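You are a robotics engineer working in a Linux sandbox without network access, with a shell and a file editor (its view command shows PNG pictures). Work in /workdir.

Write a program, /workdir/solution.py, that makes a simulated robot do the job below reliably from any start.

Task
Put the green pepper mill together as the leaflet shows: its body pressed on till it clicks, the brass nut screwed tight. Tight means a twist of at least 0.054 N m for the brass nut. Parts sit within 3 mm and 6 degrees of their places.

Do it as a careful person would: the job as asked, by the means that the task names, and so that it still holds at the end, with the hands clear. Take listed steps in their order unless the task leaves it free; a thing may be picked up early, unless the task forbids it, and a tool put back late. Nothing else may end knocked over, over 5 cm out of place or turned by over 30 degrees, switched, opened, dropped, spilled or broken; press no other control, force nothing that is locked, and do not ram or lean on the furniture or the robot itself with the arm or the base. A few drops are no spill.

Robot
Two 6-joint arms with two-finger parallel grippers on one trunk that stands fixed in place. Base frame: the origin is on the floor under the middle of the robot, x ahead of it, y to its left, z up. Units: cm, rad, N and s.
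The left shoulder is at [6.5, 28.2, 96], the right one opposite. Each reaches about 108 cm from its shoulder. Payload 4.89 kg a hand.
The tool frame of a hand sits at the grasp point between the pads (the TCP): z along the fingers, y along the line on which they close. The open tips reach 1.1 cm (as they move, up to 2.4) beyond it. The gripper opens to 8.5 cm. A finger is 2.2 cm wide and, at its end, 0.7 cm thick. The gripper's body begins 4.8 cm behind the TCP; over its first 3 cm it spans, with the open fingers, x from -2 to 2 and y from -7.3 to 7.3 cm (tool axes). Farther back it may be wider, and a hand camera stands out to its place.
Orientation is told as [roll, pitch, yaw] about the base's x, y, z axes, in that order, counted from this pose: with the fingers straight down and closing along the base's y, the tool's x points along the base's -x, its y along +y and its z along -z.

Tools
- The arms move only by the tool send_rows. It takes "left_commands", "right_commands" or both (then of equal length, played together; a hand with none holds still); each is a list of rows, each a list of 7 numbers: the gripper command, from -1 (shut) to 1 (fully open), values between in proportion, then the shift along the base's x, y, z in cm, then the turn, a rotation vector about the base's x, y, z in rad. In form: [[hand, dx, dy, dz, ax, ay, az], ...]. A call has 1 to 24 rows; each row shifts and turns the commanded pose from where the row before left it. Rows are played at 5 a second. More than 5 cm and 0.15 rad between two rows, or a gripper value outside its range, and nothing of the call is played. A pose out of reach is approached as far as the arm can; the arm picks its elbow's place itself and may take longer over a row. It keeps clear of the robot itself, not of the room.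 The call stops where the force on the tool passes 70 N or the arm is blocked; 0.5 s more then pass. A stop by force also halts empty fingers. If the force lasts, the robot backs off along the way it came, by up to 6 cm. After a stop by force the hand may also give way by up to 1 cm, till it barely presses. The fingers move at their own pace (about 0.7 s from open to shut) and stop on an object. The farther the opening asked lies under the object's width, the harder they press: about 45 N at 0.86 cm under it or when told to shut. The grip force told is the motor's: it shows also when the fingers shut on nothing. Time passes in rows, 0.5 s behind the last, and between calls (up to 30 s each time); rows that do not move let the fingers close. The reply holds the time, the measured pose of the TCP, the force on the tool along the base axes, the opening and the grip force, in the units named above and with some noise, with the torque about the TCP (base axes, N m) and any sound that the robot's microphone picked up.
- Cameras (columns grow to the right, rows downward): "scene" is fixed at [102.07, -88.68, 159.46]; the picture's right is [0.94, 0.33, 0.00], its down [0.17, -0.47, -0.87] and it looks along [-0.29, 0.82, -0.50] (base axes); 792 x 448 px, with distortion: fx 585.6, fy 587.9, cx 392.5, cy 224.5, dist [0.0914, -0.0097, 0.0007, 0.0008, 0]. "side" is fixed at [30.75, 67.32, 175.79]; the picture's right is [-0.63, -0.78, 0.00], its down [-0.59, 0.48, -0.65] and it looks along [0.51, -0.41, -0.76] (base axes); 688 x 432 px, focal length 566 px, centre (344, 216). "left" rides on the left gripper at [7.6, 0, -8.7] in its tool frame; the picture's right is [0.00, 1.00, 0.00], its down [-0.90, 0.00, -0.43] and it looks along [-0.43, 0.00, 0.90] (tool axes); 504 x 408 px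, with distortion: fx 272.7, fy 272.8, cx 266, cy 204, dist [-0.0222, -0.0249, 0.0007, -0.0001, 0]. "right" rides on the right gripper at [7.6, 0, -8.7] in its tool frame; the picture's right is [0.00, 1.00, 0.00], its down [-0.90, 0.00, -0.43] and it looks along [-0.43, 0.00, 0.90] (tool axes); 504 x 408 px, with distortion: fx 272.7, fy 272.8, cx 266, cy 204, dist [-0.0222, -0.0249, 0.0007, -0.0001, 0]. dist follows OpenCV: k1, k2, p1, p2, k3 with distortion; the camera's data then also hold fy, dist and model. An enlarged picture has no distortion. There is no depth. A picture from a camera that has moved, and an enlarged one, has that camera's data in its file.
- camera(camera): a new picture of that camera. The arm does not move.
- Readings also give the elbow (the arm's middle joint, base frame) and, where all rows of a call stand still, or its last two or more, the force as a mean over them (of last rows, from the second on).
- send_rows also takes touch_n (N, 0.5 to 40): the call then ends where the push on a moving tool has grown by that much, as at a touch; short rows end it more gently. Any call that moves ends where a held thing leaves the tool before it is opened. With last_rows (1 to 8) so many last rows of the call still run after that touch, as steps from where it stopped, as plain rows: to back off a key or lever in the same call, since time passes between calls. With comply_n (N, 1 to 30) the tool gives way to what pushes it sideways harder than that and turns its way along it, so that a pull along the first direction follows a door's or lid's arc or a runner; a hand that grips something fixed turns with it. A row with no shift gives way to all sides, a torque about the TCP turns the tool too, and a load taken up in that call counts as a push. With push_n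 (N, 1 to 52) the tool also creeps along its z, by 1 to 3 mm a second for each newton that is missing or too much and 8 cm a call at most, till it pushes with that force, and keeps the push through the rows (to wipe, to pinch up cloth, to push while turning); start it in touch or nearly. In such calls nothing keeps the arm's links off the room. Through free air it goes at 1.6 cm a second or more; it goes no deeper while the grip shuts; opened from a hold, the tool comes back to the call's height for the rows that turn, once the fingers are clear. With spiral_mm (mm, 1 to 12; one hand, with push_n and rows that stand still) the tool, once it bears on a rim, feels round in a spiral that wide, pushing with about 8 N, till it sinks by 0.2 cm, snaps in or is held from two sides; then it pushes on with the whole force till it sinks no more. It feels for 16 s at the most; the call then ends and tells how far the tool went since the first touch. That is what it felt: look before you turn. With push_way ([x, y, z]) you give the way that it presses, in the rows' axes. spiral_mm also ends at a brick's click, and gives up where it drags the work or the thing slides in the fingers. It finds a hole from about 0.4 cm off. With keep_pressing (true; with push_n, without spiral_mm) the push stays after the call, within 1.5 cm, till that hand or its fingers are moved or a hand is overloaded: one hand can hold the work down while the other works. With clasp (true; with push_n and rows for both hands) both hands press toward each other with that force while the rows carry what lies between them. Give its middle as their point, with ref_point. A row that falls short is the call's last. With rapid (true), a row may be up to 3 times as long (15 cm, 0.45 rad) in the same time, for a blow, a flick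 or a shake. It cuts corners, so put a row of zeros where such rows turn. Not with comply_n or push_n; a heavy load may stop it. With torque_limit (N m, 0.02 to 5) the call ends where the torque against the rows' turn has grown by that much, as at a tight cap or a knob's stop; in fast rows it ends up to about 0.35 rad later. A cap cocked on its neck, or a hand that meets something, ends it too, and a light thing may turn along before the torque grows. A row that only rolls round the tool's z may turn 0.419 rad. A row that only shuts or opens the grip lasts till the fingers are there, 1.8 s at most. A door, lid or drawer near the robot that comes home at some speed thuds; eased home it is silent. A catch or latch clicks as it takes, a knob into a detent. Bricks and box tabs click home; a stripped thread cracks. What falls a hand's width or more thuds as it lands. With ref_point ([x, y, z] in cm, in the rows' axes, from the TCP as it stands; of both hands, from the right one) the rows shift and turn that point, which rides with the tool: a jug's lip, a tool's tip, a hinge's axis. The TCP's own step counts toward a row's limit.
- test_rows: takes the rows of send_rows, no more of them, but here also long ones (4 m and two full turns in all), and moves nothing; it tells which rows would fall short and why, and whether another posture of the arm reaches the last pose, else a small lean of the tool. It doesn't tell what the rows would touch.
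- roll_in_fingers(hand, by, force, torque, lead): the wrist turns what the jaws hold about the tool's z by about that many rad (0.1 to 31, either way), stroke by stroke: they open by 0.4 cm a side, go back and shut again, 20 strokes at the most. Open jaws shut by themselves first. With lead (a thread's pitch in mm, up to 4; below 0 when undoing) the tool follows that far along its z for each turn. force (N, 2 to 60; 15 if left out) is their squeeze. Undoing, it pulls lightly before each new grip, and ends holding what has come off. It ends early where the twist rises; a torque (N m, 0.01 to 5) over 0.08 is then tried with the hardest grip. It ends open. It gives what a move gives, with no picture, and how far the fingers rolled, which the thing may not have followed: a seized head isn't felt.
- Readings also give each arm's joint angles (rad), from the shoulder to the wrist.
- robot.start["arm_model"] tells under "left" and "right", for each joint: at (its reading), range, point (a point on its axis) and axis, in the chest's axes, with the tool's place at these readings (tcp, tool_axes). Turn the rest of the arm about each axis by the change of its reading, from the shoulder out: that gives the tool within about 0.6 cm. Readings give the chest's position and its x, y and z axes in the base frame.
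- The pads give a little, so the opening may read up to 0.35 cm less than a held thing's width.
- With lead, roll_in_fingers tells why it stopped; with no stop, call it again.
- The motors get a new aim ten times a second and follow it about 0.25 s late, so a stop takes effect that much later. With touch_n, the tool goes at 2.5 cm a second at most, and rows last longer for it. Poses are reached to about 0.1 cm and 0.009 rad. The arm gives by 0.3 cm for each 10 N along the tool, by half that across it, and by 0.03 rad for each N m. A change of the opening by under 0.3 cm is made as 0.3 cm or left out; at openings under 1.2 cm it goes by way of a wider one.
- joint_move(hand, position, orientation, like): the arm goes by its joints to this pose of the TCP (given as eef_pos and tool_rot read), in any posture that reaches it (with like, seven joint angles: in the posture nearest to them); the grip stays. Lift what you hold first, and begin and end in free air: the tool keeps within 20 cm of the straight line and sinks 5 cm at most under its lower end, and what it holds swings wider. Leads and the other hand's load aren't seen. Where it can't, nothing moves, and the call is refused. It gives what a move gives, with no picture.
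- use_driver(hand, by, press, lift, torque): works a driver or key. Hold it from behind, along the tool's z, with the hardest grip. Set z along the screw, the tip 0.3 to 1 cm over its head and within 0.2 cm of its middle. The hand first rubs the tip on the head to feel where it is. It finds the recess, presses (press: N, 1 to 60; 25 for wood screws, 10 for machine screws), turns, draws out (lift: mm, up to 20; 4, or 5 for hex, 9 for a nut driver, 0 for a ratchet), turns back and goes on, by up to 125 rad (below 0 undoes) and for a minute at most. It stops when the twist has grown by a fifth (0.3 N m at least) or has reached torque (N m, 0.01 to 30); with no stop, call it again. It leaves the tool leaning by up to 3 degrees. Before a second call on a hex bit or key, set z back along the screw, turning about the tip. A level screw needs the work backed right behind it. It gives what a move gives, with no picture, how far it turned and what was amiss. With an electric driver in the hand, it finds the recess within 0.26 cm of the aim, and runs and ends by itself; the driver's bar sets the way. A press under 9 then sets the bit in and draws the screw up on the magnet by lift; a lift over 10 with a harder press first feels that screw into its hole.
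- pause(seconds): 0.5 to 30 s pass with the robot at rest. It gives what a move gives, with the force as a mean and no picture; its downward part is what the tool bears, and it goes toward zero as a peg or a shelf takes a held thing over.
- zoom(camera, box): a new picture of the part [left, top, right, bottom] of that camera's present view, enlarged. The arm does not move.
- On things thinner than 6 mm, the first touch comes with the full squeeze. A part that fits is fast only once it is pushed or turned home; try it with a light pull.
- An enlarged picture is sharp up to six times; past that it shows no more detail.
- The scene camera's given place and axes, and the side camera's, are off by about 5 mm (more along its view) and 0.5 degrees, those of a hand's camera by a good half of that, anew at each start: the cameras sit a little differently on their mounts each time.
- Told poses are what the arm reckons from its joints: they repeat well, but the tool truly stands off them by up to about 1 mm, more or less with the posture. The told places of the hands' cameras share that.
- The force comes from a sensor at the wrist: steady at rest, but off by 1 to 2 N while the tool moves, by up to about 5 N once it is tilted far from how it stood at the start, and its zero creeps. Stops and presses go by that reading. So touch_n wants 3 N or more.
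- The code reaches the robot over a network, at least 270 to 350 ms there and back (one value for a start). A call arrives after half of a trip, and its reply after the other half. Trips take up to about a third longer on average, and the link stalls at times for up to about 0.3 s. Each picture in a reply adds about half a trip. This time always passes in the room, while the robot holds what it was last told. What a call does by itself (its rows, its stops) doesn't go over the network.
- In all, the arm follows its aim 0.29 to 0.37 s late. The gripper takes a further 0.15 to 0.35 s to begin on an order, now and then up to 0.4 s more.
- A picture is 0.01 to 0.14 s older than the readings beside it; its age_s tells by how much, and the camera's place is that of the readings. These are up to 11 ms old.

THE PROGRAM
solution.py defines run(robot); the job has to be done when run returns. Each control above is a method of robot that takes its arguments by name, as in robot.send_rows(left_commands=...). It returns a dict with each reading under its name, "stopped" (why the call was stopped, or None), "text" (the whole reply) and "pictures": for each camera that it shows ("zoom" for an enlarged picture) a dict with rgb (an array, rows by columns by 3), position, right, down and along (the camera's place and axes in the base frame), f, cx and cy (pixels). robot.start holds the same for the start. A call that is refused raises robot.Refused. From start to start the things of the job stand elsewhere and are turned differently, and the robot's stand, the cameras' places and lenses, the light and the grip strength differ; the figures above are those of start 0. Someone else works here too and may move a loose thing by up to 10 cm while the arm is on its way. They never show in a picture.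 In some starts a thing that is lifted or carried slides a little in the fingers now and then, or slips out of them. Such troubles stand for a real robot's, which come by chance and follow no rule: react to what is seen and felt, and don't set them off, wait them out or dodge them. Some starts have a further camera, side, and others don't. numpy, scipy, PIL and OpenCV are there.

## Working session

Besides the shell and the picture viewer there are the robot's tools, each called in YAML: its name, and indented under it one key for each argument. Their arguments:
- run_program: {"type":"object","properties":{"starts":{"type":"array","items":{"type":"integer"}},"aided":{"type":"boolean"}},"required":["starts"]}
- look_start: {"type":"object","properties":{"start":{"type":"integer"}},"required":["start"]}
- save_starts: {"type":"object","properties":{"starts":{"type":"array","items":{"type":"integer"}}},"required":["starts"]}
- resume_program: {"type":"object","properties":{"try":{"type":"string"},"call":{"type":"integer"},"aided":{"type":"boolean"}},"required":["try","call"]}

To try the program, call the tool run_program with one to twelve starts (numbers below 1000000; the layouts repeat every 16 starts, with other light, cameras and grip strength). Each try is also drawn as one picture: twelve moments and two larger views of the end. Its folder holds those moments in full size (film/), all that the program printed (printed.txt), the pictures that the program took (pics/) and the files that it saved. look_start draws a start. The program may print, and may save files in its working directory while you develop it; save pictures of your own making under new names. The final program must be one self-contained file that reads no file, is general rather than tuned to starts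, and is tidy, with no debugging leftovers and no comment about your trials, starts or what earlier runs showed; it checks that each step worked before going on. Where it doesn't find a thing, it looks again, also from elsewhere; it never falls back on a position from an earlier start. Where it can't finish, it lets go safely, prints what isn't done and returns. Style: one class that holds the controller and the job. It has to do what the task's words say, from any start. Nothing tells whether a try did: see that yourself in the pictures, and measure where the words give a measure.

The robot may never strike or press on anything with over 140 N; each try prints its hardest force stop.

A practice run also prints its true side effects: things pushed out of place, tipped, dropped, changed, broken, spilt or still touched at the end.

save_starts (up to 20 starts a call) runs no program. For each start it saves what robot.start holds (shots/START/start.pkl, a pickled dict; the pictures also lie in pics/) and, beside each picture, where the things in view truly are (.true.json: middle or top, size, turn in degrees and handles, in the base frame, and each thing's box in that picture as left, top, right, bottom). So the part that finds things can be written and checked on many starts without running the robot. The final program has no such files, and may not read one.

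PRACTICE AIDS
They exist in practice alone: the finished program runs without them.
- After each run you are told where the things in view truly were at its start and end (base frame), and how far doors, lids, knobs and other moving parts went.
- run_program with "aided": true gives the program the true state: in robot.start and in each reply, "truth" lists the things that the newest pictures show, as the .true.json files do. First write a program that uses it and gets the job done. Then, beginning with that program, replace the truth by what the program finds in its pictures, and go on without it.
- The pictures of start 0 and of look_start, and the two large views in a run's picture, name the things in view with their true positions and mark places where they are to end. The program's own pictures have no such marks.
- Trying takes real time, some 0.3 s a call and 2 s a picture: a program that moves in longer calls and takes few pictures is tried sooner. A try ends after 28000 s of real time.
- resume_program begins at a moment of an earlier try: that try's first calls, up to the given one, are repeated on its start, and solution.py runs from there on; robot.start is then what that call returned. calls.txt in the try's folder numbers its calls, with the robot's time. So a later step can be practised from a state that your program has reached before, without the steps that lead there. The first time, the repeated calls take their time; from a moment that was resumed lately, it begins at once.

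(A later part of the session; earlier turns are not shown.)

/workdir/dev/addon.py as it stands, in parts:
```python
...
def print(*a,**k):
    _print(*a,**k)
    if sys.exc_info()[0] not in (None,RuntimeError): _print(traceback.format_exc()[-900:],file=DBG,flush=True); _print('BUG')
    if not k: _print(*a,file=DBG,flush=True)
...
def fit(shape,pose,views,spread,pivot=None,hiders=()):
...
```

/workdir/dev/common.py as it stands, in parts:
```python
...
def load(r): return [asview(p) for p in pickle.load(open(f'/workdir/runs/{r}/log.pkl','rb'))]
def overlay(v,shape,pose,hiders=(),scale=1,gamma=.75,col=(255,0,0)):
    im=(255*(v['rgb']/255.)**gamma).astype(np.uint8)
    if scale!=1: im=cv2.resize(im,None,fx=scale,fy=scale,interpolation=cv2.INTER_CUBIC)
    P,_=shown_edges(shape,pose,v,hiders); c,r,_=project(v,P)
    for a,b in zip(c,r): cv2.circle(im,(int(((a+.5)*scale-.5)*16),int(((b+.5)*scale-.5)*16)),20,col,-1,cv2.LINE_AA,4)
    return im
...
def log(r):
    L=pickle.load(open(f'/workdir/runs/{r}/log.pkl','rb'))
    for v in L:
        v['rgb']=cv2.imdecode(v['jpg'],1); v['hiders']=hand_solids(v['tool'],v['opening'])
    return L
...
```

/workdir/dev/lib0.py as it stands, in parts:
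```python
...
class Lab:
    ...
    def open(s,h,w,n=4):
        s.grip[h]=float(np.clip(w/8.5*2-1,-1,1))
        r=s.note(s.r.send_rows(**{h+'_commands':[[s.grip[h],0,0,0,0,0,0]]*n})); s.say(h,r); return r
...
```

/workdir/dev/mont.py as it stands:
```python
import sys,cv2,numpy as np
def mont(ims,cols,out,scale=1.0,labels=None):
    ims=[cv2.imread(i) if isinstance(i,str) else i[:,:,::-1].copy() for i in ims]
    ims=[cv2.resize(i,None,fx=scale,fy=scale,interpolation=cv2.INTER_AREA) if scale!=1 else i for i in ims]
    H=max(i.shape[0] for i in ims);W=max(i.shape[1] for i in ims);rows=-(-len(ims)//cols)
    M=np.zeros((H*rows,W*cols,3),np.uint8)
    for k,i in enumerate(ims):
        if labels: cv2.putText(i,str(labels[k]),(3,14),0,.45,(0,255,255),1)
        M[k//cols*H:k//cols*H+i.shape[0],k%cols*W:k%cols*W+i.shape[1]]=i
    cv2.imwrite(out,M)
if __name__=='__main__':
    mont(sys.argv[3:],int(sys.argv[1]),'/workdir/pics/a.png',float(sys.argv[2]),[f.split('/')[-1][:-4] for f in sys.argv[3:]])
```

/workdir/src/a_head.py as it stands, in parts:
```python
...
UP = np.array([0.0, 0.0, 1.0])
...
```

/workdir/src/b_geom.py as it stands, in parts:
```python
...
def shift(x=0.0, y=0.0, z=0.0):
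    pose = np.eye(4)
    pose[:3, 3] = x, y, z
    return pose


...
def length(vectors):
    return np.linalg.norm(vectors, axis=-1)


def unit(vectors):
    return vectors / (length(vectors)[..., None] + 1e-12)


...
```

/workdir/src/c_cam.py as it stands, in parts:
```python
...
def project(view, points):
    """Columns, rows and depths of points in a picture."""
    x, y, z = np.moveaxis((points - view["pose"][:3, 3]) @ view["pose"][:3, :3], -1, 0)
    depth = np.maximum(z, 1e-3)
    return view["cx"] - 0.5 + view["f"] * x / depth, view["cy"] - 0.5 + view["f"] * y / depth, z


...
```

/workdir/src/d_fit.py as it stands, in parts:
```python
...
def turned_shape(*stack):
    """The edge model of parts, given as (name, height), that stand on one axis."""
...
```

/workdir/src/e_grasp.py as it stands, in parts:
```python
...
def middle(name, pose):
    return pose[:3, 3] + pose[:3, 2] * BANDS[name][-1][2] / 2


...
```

```bash
cd /workdir && cat > dev/t_spring.py <<'E'
exec(open('/workdir/dev/common.py').read())
import os
def triples():
    c='/tmp/springs.pkl'
    if os.path.exists(c): return pickle.load(open(c,'rb'))
    out=[]
    for r in sorted(glob.glob('/workdir/runs/02[67]_start*')+glob.glob('/workdir/runs/03*_start*')):
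        L=log(os.path.basename(r)); cur=[]
        for k,v in enumerate(L):
            t=v['truth'].get('spring'); ok=False
            if t and v['tag'] in('track','identify') and not v['held'] and 'spring' not in v['built'] and t['tilt']<5 and t['centre'][2]<91.5:
                c_,r_,z=project(v,np.array(t['centre'])); ok=abs(c_-252)<90 and abs(r_-204)<90 and v['f']/z>28
            if ok: cur.append(dict({a:b for a,b in v.items() if a not in('jpg',)},k=k))
            if cur and (not ok or v['tag']=='identify'): out.append((r[-11:].lstrip('/s'),cur)); cur=[]
    pickle.dump(out,open(c,'wb')); return out
E
cat > /tmp/t.py <<'E'
exec(open('/workdir/dev/t_spring.py').read())
sh=turned_shape(('spring',0.))
def closed(v,pose,gap=.4):
    size=2*int(gap/2*v['f']/length(middle('spring',pose)-v['pose'][:3,3]))+1
    w={k:x for k,x in v.items() if k!='slopes'}
    w['rgb']=cv2.morphologyEx(v['rgb'],cv2.MORPH_CLOSE,cv2.getStructuringElement(cv2.MORPH_ELLIPSE,(size,size))); return w
T=[t for t in triples() if len(t[1])>=2]; ims=[];lab=[]
for r,vs in T:
    c=np.array(vs[0]['truth']['spring']['centre']); p=shift(c[0]+.2,c[1]-.2,90); W=[closed(v,p) for v in vs]
    way=unit((c-vs[-1]['pose'][:3,3])*[1,1,0]); side=np.cross(UP,way)
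    f=lambda q:f"{(middle('spring',q)-c)@way:5.2f},{(middle('spring',q)-c)@side:5.2f}"
    el=[round(np.degrees(np.arcsin(unit(v['pose'][:3,3]-c)[2]))) for v in vs]
    az=round(np.degrees(np.arccos(np.clip(unit((c-vs[0]['pose'][:3,3])*[1,1,0])@way,-1,1))))
    a=fit(sh,p,vs,(.4,.4,.1,0,0,0)); b=fit(sh,p,vs,(.4,.4,.0,0,0,0)); d=fit(sh,p,W,(.4,.4,0,0,0,0))
    print(r,vs[0]['hand'][0],el,az,'|',f(a[0]),'|',f(b[0]),'|',f(d[0]),f'{d[1]:.2f}')
    if r in('030_start9','030_start13') and len(ims)<8: ims+=[overlay(v,sh,shift(c[0],c[1],90)) for v in vs]; lab+=[r]*len(vs)
mont(ims[:8],4,'/workdir/pics/a.png',.7,lab)
E
python /tmp/t.py
```

```text
026_start0 r [48, 25, 14] 19 | -0.08, 0.12 | -0.10, 0.12 | -0.12, 0.11 0.57
026_start2 r [53, 26, 16] 1 |  0.16, 0.13 |  0.12, 0.13 |  0.10, 0.12 0.52
026_start3 r [68, 83, 72] 100 |  0.09, 0.29 |  0.09, 0.29 |  0.10, 0.26 0.54
026_start3 r [83, 31, 26, 15] 143 |  0.31,-0.11 |  0.32,-0.09 |  0.33,-0.10 0.35
026_start4 r [62, 26, 15] 39 | -0.14,-0.14 | -0.13,-0.15 | -0.13,-0.15 0.57
026_start5 r [63, 66, 54] 72 |  0.21, 0.03 |  0.18, 0.03 |  0.18, 0.03 0.59
026_start5 r [69, 53, 26] 108 |  0.25,-0.04 |  0.24,-0.05 |  0.11,-0.05 0.40
027_start1 r [30, 26, 16] 39 | -0.14,-0.02 | -0.15,-0.02 | -0.17,-0.04 0.58
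027_start4 r [47, 16, 6] 18 | -0.16,-0.17 | -0.25,-0.16 | -0.22,-0.16 0.46
027_start5 r [63, 66, 53] 86 |  0.15, 0.07 |  0.13, 0.08 |  0.13, 0.08 0.61
027_start5 r [66, 53, 25, 14] 110 |  0.22,-0.08 |  0.25,-0.07 |  0.22,-0.09 0.49
027_start6 l [31, 26, 16] 40 |  0.10,-0.06 |  0.04,-0.09 |  0.09,-0.08 0.45
027_start7 l [53, 25, 15] 1 |  0.14, 0.04 |  0.05, 0.04 |  0.03, 0.03 0.54
027_start8 r [53, 27, 15] 0 |  0.15, 0.00 |  0.45, 0.00 |  0.45,-0.00 0.50
030_start10 r [30, 27] 42 |  0.15,-0.21 |  0.17,-0.23 |  0.13,-0.23 0.53
030_start10 r [30, 27, 16] 41 |  0.18,-0.20 |  0.25,-0.21 |  0.18,-0.22 0.48
030_start11 r [53, 25, 15] 0 |  0.17,-0.10 |  0.63,-0.09 | -0.14,-0.09 0.55
030_start12 r [53, 25, 15] 1 |  0.05,-0.13 | -0.22,-0.14 | -0.07,-0.14 0.53
030_start13 l [30, 25] 41 |  0.01, 0.06 |  0.05, 0.09 | -0.03, 0.04 0.51
030_start13 l [30, 25] 40 |  0.01, 0.04 |  0.04, 0.07 | -0.04, 0.02 0.51
030_start13 l [30, 25] 42 | -0.04, 0.04 |  0.02, 0.07 | -0.05, 0.03 0.51
030_start13 r [54, 25, 14] 0 |  0.48,-0.04 |  0.36,-0.04 |  0.37,-0.04 0.57
030_start13 r [53, 25, 13] 1 |  0.41, 0.02 |  0.39, 0.01 |  0.38, 0.02 0.45
030_start14 r [30, 26, 15] 38 | -0.11,-0.09 | -0.14,-0.09 | -0.11,-0.10 0.48
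030_start15 r [30, 27, 17] 43 |  0.02, 0.21 |  0.02, 0.21 |  0.02, 0.21 0.61
030_start9 r [53, 26, 14] 3 |  0.26,-0.10 |  0.32,-0.10 |  0.33,-0.11 0.57
```

View /workdir/pics/a.png

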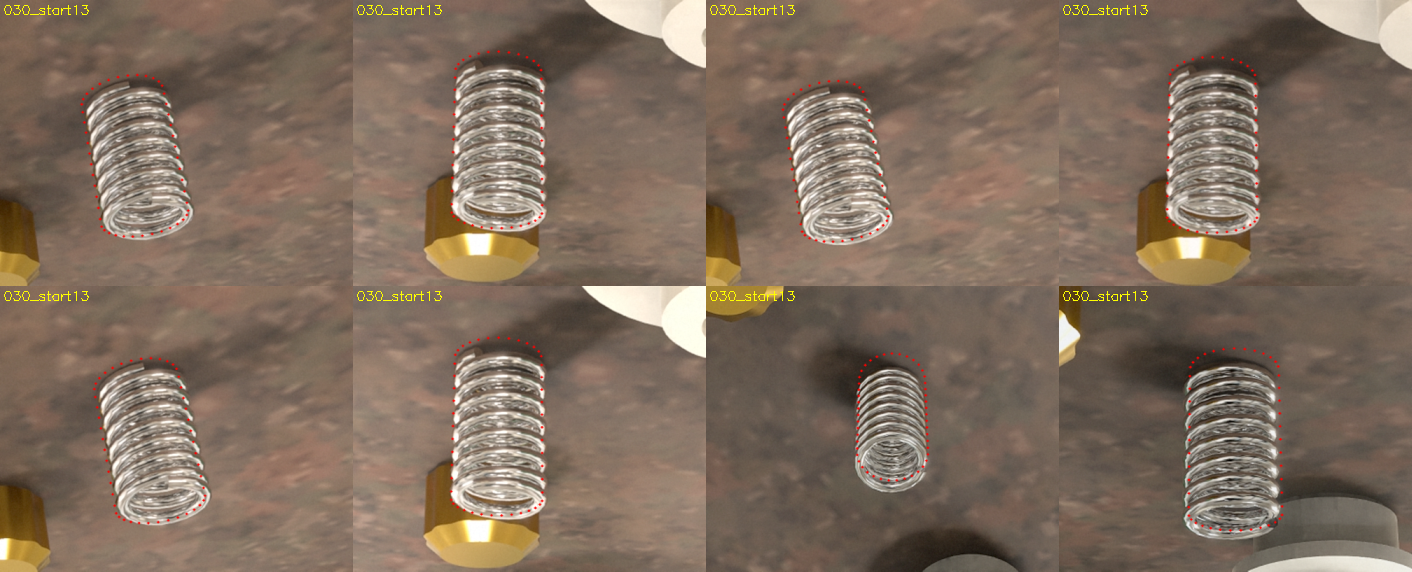

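```bash
cd /workdir; ls; wc -l src/*; cat build.sh
```

```text
build.sh
dev
pics
runs
shots
solution.py
src
start0
summ.py
   22 src/a_head.py
   53 src/a_shapes.py
  182 src/b_geom.py
  120 src/c_cam.py
  175 src/d_fit.py
  134 src/e_find.py
  134 src/e_grasp.py
  168 src/f_job.py
   96 src/g_move.py
  277 src/h_look.py
  332 src/i_steps.py
 1693 total
#!/bin/bash
cd /workdir; cat src/[a-z]_*.py > solution.py
[ "$1" = dev ] && cat dev/addon.py >> solution.py
python -c "import ast;ast.parse(open('/workdir/solution.py').read())" && wc -l solution.py
```

```bash
cd /workdir; cat src/a_head* src/a_shapes* src/b_geom* src/c_cam*
```

```text
"""Assembles the pepper mill: foot, shaft, ring, spring, body, guide, top, nut.

Lengths are in cm. A pose is a 4 x 4 matrix in the base frame. A part's own
frame has its origin in the middle of its underside and z along its axis.
"""
import functools
import itertools

import cv2
import numpy as np
from scipy import ndimage
from scipy.optimize import least_squares
from scipy.sparse.csgraph import dijkstra
from scipy.spatial.transform import Rotation

SIDE = {"left": 1, "right": -1}
OTHER = {"left": "right", "right": "left"}
UP = np.array([0.0, 0.0, 1.0])
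DOWNWARD = np.diag([-1.0, 1.0, -1.0, 1.0])
FULL_OPENING = 8.5
PAD_HALF_WIDTH = 1.1

# Half-sections of the parts: corners (radius, height, whether the corner shows as a line).
PROFILE = {
    "foot": [(1.6, 0, 0), (3.1, 0, 1), (3.1, 0.2, 1), (3.1, 1.48, 1), (3.0, 1.6, 1), (2.25, 1.6, 0), (2.25, 2.5, 1),
             (2.14, 2.6, 1), (1.94, 2.6, 1), (1.84, 2.5, 1), (1.84, 1.6, 0), (1.48, 1.6, 1)],
    "shaft": [(0, 0, 0), (0.3, 0, 0), (0.3, 1.1, 0), (1.1, 1.1, 1), (0.72, 2.7, 1), (0.32, 2.7, 0), (0.32, 16.5, 0),
              (0.2, 16.9, 0), (0.2, 17.9, 0), (0.12, 18, 0), (0, 18, 0)],
    "ring": [(1.33, 0, 1), (1.79, 0, 1), (1.8, 1.8, 1), (1.04, 1.8, 1), (0.94, 1.6, 1)],
    "spring": [(0, 0, 0), (0.69, 0, 0), (0.69, 2.4, 0), (0, 2.4, 0)],
    "body": [(2.34, 0, 1), (2.76, 0, 1), (2.86, 0.9, 0), (2.79, 1.8, 0), (2.29, 3.8, 0), (2.08, 5.8, 0), (2.09, 7, 0),
             (2.28, 8.8, 0), (2.59, 10.3, 0), (2.6, 10.9, 0), (2.45, 11.2, 1), (1.56, 11.2, 1), (1.49, 11.06, 1),
             (1.45, 3.0, 0), (2.3, 1.2, 0)],
    "guide": [(0.64, 0, 1), (1.29, 0, 0), (1.45, 0.15, 0), (1.45, 1.2, 0), (1.9, 1.2, 1), (1.9, 1.5, 1), (0.9, 1.5, 0),
              (0.9, 2.4, 1), (0.8, 2.5, 1), (0.47, 2.5, 1)],
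    "top": [(0, 0, 0), (2.33, 0, 1), (2.35, 0.14, 1), (1.99, 0.53, 0), (2.51, 1.4, 0), (2.76, 2.43, 0), (2.57, 3.3, 0),
            (1.85, 4.08, 0), (0.9, 4.37, 0), (0, 4.4, 0)],
    "nut": [(0, 0, 0), (1.07, 0, 1), (1.09, 1.23, 0), (0.8, 1.6, 1), (0, 1.6, 0)],
}

# Edges of the fully open pads, in the tool frame.
PAD_LINES = [[(x0, s * y0, z0), (x1, s * y1, z1)] for s in (-1, 1) for (x0, y0, z0), (x1, y1, z1) in (
    ((-1.1, 4.26, -2.62), (-1.1, 4.26, 0.4)), ((1.1, 4.41, -2.62), (1.1, 4.41, 0.4)),
    ((1.1, 4.92, -2.62), (1.1, 4.92, 0.4)), ((-1.1, 4.28, -2.62), (-1.1, 4.42, -2.62)),
    ((1.1, 4.41, -2.62), (-1.1, 4.41, -2.62)), ((1.0, 4.33, 0.92), (1.0, 4.8, 0.92)))]
HEIGHT = {name: max(corner[1] for corner in profile) for name, profile in PROFILE.items()}
RADIUS = {name: max(corner[0] for corner in profile) for name, profile in PROFILE.items()}

# The leaflet's easel: half its depth and length, its height, and how far behind its middle the top edge lies.
LEAFLET = (9.65, 21.0, 26.5, 5.6)

# Cylinders (radius, bottom, top) that cover each thing.
BANDS = {name: [(RADIUS[name], 0, HEIGHT[name])] for name in PROFILE}
BANDS.update(foot=[(3.1, 0, 1.6), (2.25, 1.6, 2.6)], shaft=[(1.1, 1.1, 2.7), (0.42, 0, 18)], rack=[(4.6, 0, 1.8)],
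             body=[(2.86, 0, 3.2), (2.6, 3.2, 11.2)], guide=[(1.9, 0, 1.5), (0.9, 1.5, 2.5)])

# The leaflet's order, and how high above the counter each part comes to rest (the nut: before it is turned).
SEAT = {"foot": 0.0, "shaft": 0.56, "ring": 1.6, "spring": 3.2, "body": 1.65, "guide": 11.6, "top": 13.1, "nut": 18.0}
ORDER = list(SEAT)[1:]
SHAFT_TIP = SEAT["shaft"] + HEIGHT["shaft"]
SHAFT_IN_RACK = 0.7
SQUARE = (0.3, 2.7, 16.5)

# How wide each part is where it is held.
WIDTH = {"foot": 4.5, "shaft": 0.6, "ring": 3.55, "spring": 1.4, "body": 4.25, "guide": 1.8, "top": 5.45, "nut": 2.15}
SLACK, BACK_OFF = 1.6, 6.0

# Colours as tones (see there) over those of the counter: middle and spread.
COLOUR = {
    "counter": ((0, 0, 0), (0.35, 0.15, 0.1)), "steel": ((0.4, -0.3, -0.15), (0.35, 0.12, 0.08)),
    "white": ((1.0, -0.33, -0.14), (0.3, 0.15, 0.12)), "green": ((0, -1.15, 0.13), (0.6, 0.35, 0.15)),
    "brass": ((0.15, 0.15, 0.88), (0.6, 0.25, 0.3)), "wood": ((0.53, 0.05, 0.26), (0.25, 0.12, 0.1)),
}
COLOUR_OF = {"foot": "steel", "shaft": "steel", "ring": "white", "spring": "steel", "body": "green",
             "guide": "white", "top": "green", "nut": "brass", "rack": "wood"}

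# ------------------------------------------------------------------ geometry

def shift(x=0.0, y=0.0, z=0.0):
    pose = np.eye(4)
    pose[:3, 3] = x, y, z
    return pose


def turn(axis, angle):
    """Pose, or poses, turned about an axis through the origin."""
    angle = np.asarray(angle, float)
    axis = np.eye(3)["xyz".index(axis)] if isinstance(axis, str) else axis
    pose = np.tile(np.eye(4), angle.shape + (1, 1))
    rotation = Rotation.from_rotvec(angle.reshape(-1, 1) * axis).as_matrix()
    pose[..., :3, :3] = rotation.reshape(angle.shape + (3, 3))
    return pose


def mapped(pose, points):
    """Points (n, 3) of a frame, or of several frames, in the frame above."""
    return points @ np.swapaxes(pose[..., :3, :3], -1, -2) + pose[..., None, :3, 3]


def inverted(pose):
    return np.linalg.inv(pose)


def length(vectors):
    return np.linalg.norm(vectors, axis=-1)


def unit(vectors):
    return vectors / (length(vectors)[..., None] + 1e-12)


def dot(a, b):
    return np.sum(a * b, axis=-1)


def rotation_between(start, end):
    return Rotation.from_matrix(end[..., :3, :3] @ np.swapaxes(start[..., :3, :3], -1, -2)).as_rotvec()


def lean(pose):
    """Angle of a frame's z from the vertical, in degrees."""
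    return float(np.degrees(np.arccos(np.clip(pose[2, 2], -1, 1))))


def is_lying(pose):
    return 10 < lean(pose) < 170


def heading(pose):
    return float(np.arctan2(pose[1, 0], pose[0, 0]))


def pointing(tilt, azimuth):
    """The tool tilted from straight down, camera underneath, toward an azimuth (degrees)."""
    return turn("z", np.radians(azimuth)) @ turn("y", -np.radians(tilt)) @ DOWNWARD


def box(pose, half):
    return "box", inverted(pose), np.array(half, float)


def cylinder(pose, radius, bottom, top):
    return "cylinder", inverted(pose @ shift(z=(bottom + top) / 2)), np.array([radius, (top - bottom) / 2])


def wedge(pose, *size):
    return "wedge", inverted(pose), np.array(size)


def distance(points, solid):
    """Signed distance of points from a box, a cylinder or a wedge."""
    kind, to_local, size = solid
    x, y, z = np.moveaxis(points @ to_local[:3, :3].T + to_local[:3, 3], -1, 0)
    if kind == "cylinder":
        gaps = [np.hypot(x, y) - size[0], abs(z) - size[1]]
    elif kind == "wedge":
        depth, half, height, ridge = size
        slopes = [(s * (x - ridge) * height + (z - height) * (depth - s * ridge)) / np.hypot(depth - s * ridge, height)
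                  for s in (-1, 1)]
        gaps = [np.max([*slopes, z - height], axis=0), abs(y) - half]
    else:
        gaps = [abs(x) - size[0], abs(y) - size[1], abs(z) - size[2]]
    outside = np.sqrt(sum(np.maximum(gap, 0) ** 2 for gap in gaps))
    return outside + np.minimum(functools.reduce(np.maximum, gaps), 0)


# ------------------------------------------------------------- arm and hand

SHOULDER = np.array([6.0, 42.0, 96.0])
UPPER_ARM, FOREARM, WRIST_OFFSET, WRIST_LINK, HAND_LENGTH = 42.5, 39.2, 13.4, 10.0, 24.2
ARM_SPHERES, BULKY_SPHERES = 26, 14
JOINT_LEVER = np.array([70.0, 50.0, 40.0, 25.0, 25.0, 12.0])


def arm_plane(swing):
    forward = np.stack([np.cos(swing), np.sin(swing), np.zeros_like(swing)], -1)
    return forward, np.cross(UP, forward)


def joints_for(side, poses):
    """Swing, shoulder, elbow, wrist pitch, wrist yaw and roll; the elbow is 0 out of reach."""
    x, z = poses[..., :3, 0], poses[..., :3, 2]
    wrist = poses[..., :3, 3] - HAND_LENGTH * z - SHOULDER * [1, side, 1]
    span = np.maximum(length(wrist[..., :2]), WRIST_OFFSET)
    swing = np.arctan2(wrist[..., 1], wrist[..., 0]) + side * np.arcsin(WRIST_OFFSET / span)
    forward, normal = arm_plane(swing)
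    link = unit(np.cross(z, normal))
    reach = wrist - WRIST_LINK * link
    out, up = dot(reach, forward), reach[..., 2]
    elbow = np.arccos(np.clip((out ** 2 + up ** 2 - UPPER_ARM ** 2 - FOREARM ** 2) / (2 * UPPER_ARM * FOREARM), -1, 1))
    shoulder = np.arctan2(out, up) - np.arctan2(FOREARM * np.sin(elbow), UPPER_ARM + FOREARM * np.cos(elbow))
    pitch = np.arctan2(-link[..., 2], dot(link, forward))
    yaw = np.arccos(np.clip(-side * dot(z, normal), -1, 1))
    roll = np.arctan2(side * dot(np.cross(z, link), x), -dot(link, x))
    return np.stack([swing, shoulder, elbow, pitch, yaw, roll], -1)


def arm_at(side, joints):
    """The tool's poses and the centres and radii of spheres that cover the arm."""
    swing, shoulder, elbow, pitch, yaw, roll = (joints[..., i, None] for i in range(6))
    forward, normal = arm_plane(swing[..., 0])
    inward = -side * normal
    base = SHOULDER * [1, side, 1]
    knee = base + UPPER_ARM * (np.sin(shoulder) * forward + np.cos(shoulder) * UP)
    end = knee + FOREARM * (np.sin(shoulder + elbow) * forward + np.cos(shoulder + elbow) * UP)
    link = np.cos(pitch) * forward - np.sin(pitch) * UP
    z = np.cos(yaw) * inward + np.sin(yaw) * np.cross(normal, link)
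    x = -np.cos(roll) * link + side * np.sin(roll) * np.cross(z, link)
    corner = end + WRIST_OFFSET * inward
    wrist = corner + WRIST_LINK * link
    poses = np.tile(np.eye(4), joints.shape[:-1] + (1, 1))
    poses[..., :3, :] = np.stack([x, np.cross(z, x), z, wrist + HAND_LENGTH * z], -1)
    spheres = [(knee + (end - knee) * t + 0.7 * inward, 5.2) for t in np.linspace(0.1, 0.9, 9)]
    spheres += [(end + t * inward, 5.5) for t in (-1.5, 2, 6, 10, 13.4)]
    spheres += [(knee + t * inward, 7.0) for t in (2, 8, 14)]
    spheres += [(corner + t * link, 5.3) for t in (-1.5, 3.5, 7, 11)]
    spheres += [(wrist + t * z, 5.2) for t in (-2, 2, 5.5, 9, 12)]
    return poses, np.stack([c for c, _ in spheres], -2), np.array([r for _, r in spheres])


def joint_room(joints):
    """How far a posture stays from joint limits and singularities, scaled like a gap in cm."""
    _, shoulder, elbow, pitch, yaw, roll = np.moveaxis(joints, -1, 0)
    return np.min([10 * (elbow - 0.2), 10 * (2.7 - elbow), 5 * (yaw - 0.35), 5 * (2.75 - yaw),
                   10 * (2.95 - abs(roll)), 10 * (2.0 - abs(pitch)), 10 * (1.6 - abs(shoulder))], axis=0)


def finger_reach(opening):
    return float(np.interp(opening, [0, 2, 4, 6, 8.5], [2.45, 2.47, 2.3, 1.94, 1.15]))


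@functools.lru_cache(None)
def hand_spheres(opening):
    """Rows of x, y, z and radius in the tool frame; the first rows are the bulky parts."""
    tip, half = finger_reach(opening), opening / 2
    spheres = [(x, y, z, 2.3) for x, z in ((7.6, -9.3), (8.0, -10.6), (4.6, -10.5)) for y in (-0.7, 0.7)]
    spheres += [(-4.1, y, z, 2.1) for y in (-0.6, 0.6) for z in (-9.1, -11.2)]
    spheres += [(0, y, -7.0, 2.6) for y in (-3, 0, 3)] + [(0, 0, -10.5, 4.0)]
    for s in (-1, 1):
        spheres += [(x, s * (half + 0.35), tip - z, 0.4) for x in (-0.75, 0, 0.75) for z in (0.4, 1.3, 2.3, 3.3)]
        spheres += [(x, s * (half + y), tip - 0.05, 0.05) for x in (-1.05, 1.05) for y in (0.05, 0.65)]
        for x in (-0.65, 0.65):
            spheres += [(x, s * (half + 0.85), tip - z, 0.75) for z in (1.5, 2.8)]
            spheres += [(x, s * (half + y), tip - z, 1.2) for y, z in ((1.1, 4.6), (2.2, 5.6))]
            spheres += [(x, s * (3.2 + 0.65 * half), -4.8, 1.5), (x, s * (5.0 + 0.27 * half), -7.4, 1.7)]
    return np.array(spheres, float)


def hand_solids(tool, opening):
    """Boxes for what of the hand may hide things from its own camera."""
    tip, half = finger_reach(opening), opening / 2
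    solids = [box(tool @ shift(z=-7.5), (2.1, 7.5, 2.9))]
    for s in (-1, 1):
        solids.append(box(tool @ shift(0, s * (half + 0.37), tip - 1.9), (1.15, 0.42, 1.95)))
        solids.append(box(tool @ shift(0, s * (half + 1.1), tip - 2.6), (1.2, 0.55, 1.9)))
        solids.append(box(tool @ shift(0, s * (half / 2 + 3.2), tip - 5.8), (2.0, 3.7 - half / 2 + 0.5, 2.1)))
    return solids

# ------------------------------------------------------------------ pictures

def camera_pose(picture):
    pose = shift(*picture["position"])
    pose[:3, :3] = Rotation.from_matrix(np.transpose([picture[axis] for axis in ("right", "down", "along")])).as_matrix()
    return pose


def project(view, points):
    """Columns, rows and depths of points in a picture."""
    x, y, z = np.moveaxis((points - view["pose"][:3, 3]) @ view["pose"][:3, :3], -1, 0)
    depth = np.maximum(z, 1e-3)
    return view["cx"] - 0.5 + view["f"] * x / depth, view["cy"] - 0.5 + view["f"] * y / depth, z


def rays(view, columns, rows):
    x, y = (columns + 0.5 - view["cx"]) / view["f"], (rows + 0.5 - view["cy"]) / view["f"]
    return np.stack([x, y, np.ones_like(x)], -1) @ view["pose"][:3, :3].T


def on_level(view, columns, rows, height):
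    """Where the rays of these pixels meet a level plane."""
    eye, way = view["pose"][:3, 3], rays(view, columns, rows)
    return eye + way * ((height - eye[2]) / way[..., 2])[..., None]


def sample(image, columns, rows):
    """Bilinear values at a 2-d array of pixel places; zero outside the picture."""
    return cv2.remap(image, columns.astype(np.float32), rows.astype(np.float32), cv2.INTER_LINEAR)


def blur(image, sigma):
    return cv2.GaussianBlur(image, (0, 0), sigma)


def clear_of_hand(view):
    """1 where the picture shows the room, 0 where it shows the hand that bears the camera."""
    if "clear" not in view:
        clear = np.ones(view["rgb"].shape[:2], np.float32)
        corners = np.array(list(itertools.product((-1, 1), repeat=3)))
        for _, to_local, half in hand_solids(view["tool"], view["opening"]):
            columns, rows, depth = project(view, mapped(inverted(to_local), corners * half))
            outline = np.clip(np.stack([columns, rows], -1)[depth > 0.3], -2e4, 2e4)
            cv2.fillConvexPoly(clear, cv2.convexHull(outline.astype(np.int32)), 0)
        view["clear"] = cv2.erode(clear, np.ones((9, 9)))
    return view["clear"]


def level_grid(xs, ys, height):
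    return np.stack(np.meshgrid(xs, ys, [height], indexing="ij"), -1)[:, :, 0]


def from_above(view, image, grid):
    """An image of a view redrawn on a level grid, and where on the grid it is valid."""
    columns, rows, depth = project(view, grid)
    return sample(image, columns, rows), (sample(clear_of_hand(view), columns, rows) > 0.99) & (depth > 1)


def small_motion(values):
    """The pose for three shifts and a rotation vector."""
    pose = shift(*values[:3])
    pose[:3, :3] = Rotation.from_rotvec(values[3:6]).as_matrix()
    return pose


def grain_matches(views, height, search):
    """Pairs of pixels in two views that show the same speck of the counter."""
    step, half = 0.08, 20
    reach = int(search / step)
    grid = level_grid(np.arange(48, 100, step), np.arange(-36, 36, step), height)
    grains = []
    for view in views:
        grey, valid = from_above(view, np.log(view["rgb"].astype(np.float32).mean(2) + 15), grid)
        grain = np.clip(blur(grey, 1.0) - blur(grey, 7.0), -0.12, 0.12)
        grains.append((grain, ndimage.minimum_filter(valid, 2 * (half + reach) + 1, mode="constant")))
    matches = []
    for (a, (first, first_valid)), (b, (second, second_valid)) in itertools.combinations(enumerate(grains), 2):
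        found = []
        for i, j in np.argwhere((first_valid & second_valid)[::36, ::36]) * 36:
            wide = half + reach
            score = cv2.matchTemplate(second[i - wide:i + wide + 1, j - wide:j + wide + 1],
                                      first[i - half:i + half + 1, j - half:j + half + 1], cv2.TM_CCOEFF_NORMED)
            _, best, _, (v, u) = cv2.minMaxLoc(score)
            if best > 0.55 and 0 < u < 2 * reach and 0 < v < 2 * reach:
                offset = [k - reach + peak_offset(*line) for k, line in
                          ((u, score[u - 1:u + 2, v]), (v, score[u, v - 1:v + 2]))]
                found.append([grid[i, j], grid[i, j] + step * np.array([*offset, 0])])
        if len(found) >= 6:
            found = np.array(found)
            matches.append((a, b, project(views[a], found[:, 0])[:2], project(views[b], found[:, 1])[:2]))
    return matches


def peak_offset(before, peak, after):
    return 0.5 * (before - after) / min(before - 2 * peak + after, -1e-9)


def calibrate(views, height):
    """The camera's error on its mount, the counter's height, and how many specks agree on them."""
    values = np.array([0, 0, 0, 0, 0, 0, height], float)
    spread = np.array([0.4, 0.4, 0.4, 0.008, 0.008, 0.008, 5.0])
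    start = values.copy()

    def moved(values):
        return [dict(view, pose=view["told"] @ small_motion(values)) for view in views]

    def gaps(values):
        now = moved(values)
        return np.concatenate([(on_level(now[a], *first, values[6]) - on_level(now[b], *second, values[6]))[:, :2]
                               for a, b, first, second in matches])

    for search in (1.8, 0.5):
        matches = grain_matches(moved(values), values[6], search)
        if not matches:
            return np.eye(4), height, 0
        for scale in (0.3, 0.05):
            values = least_squares(lambda v: np.append(gaps(v), 0.03 * (v - start) / spread), values,
                                   loss="cauchy", f_scale=scale, x_scale=spread).x
    return small_motion(values), values[6], int(np.sum(length(gaps(values)) < 0.1))
```

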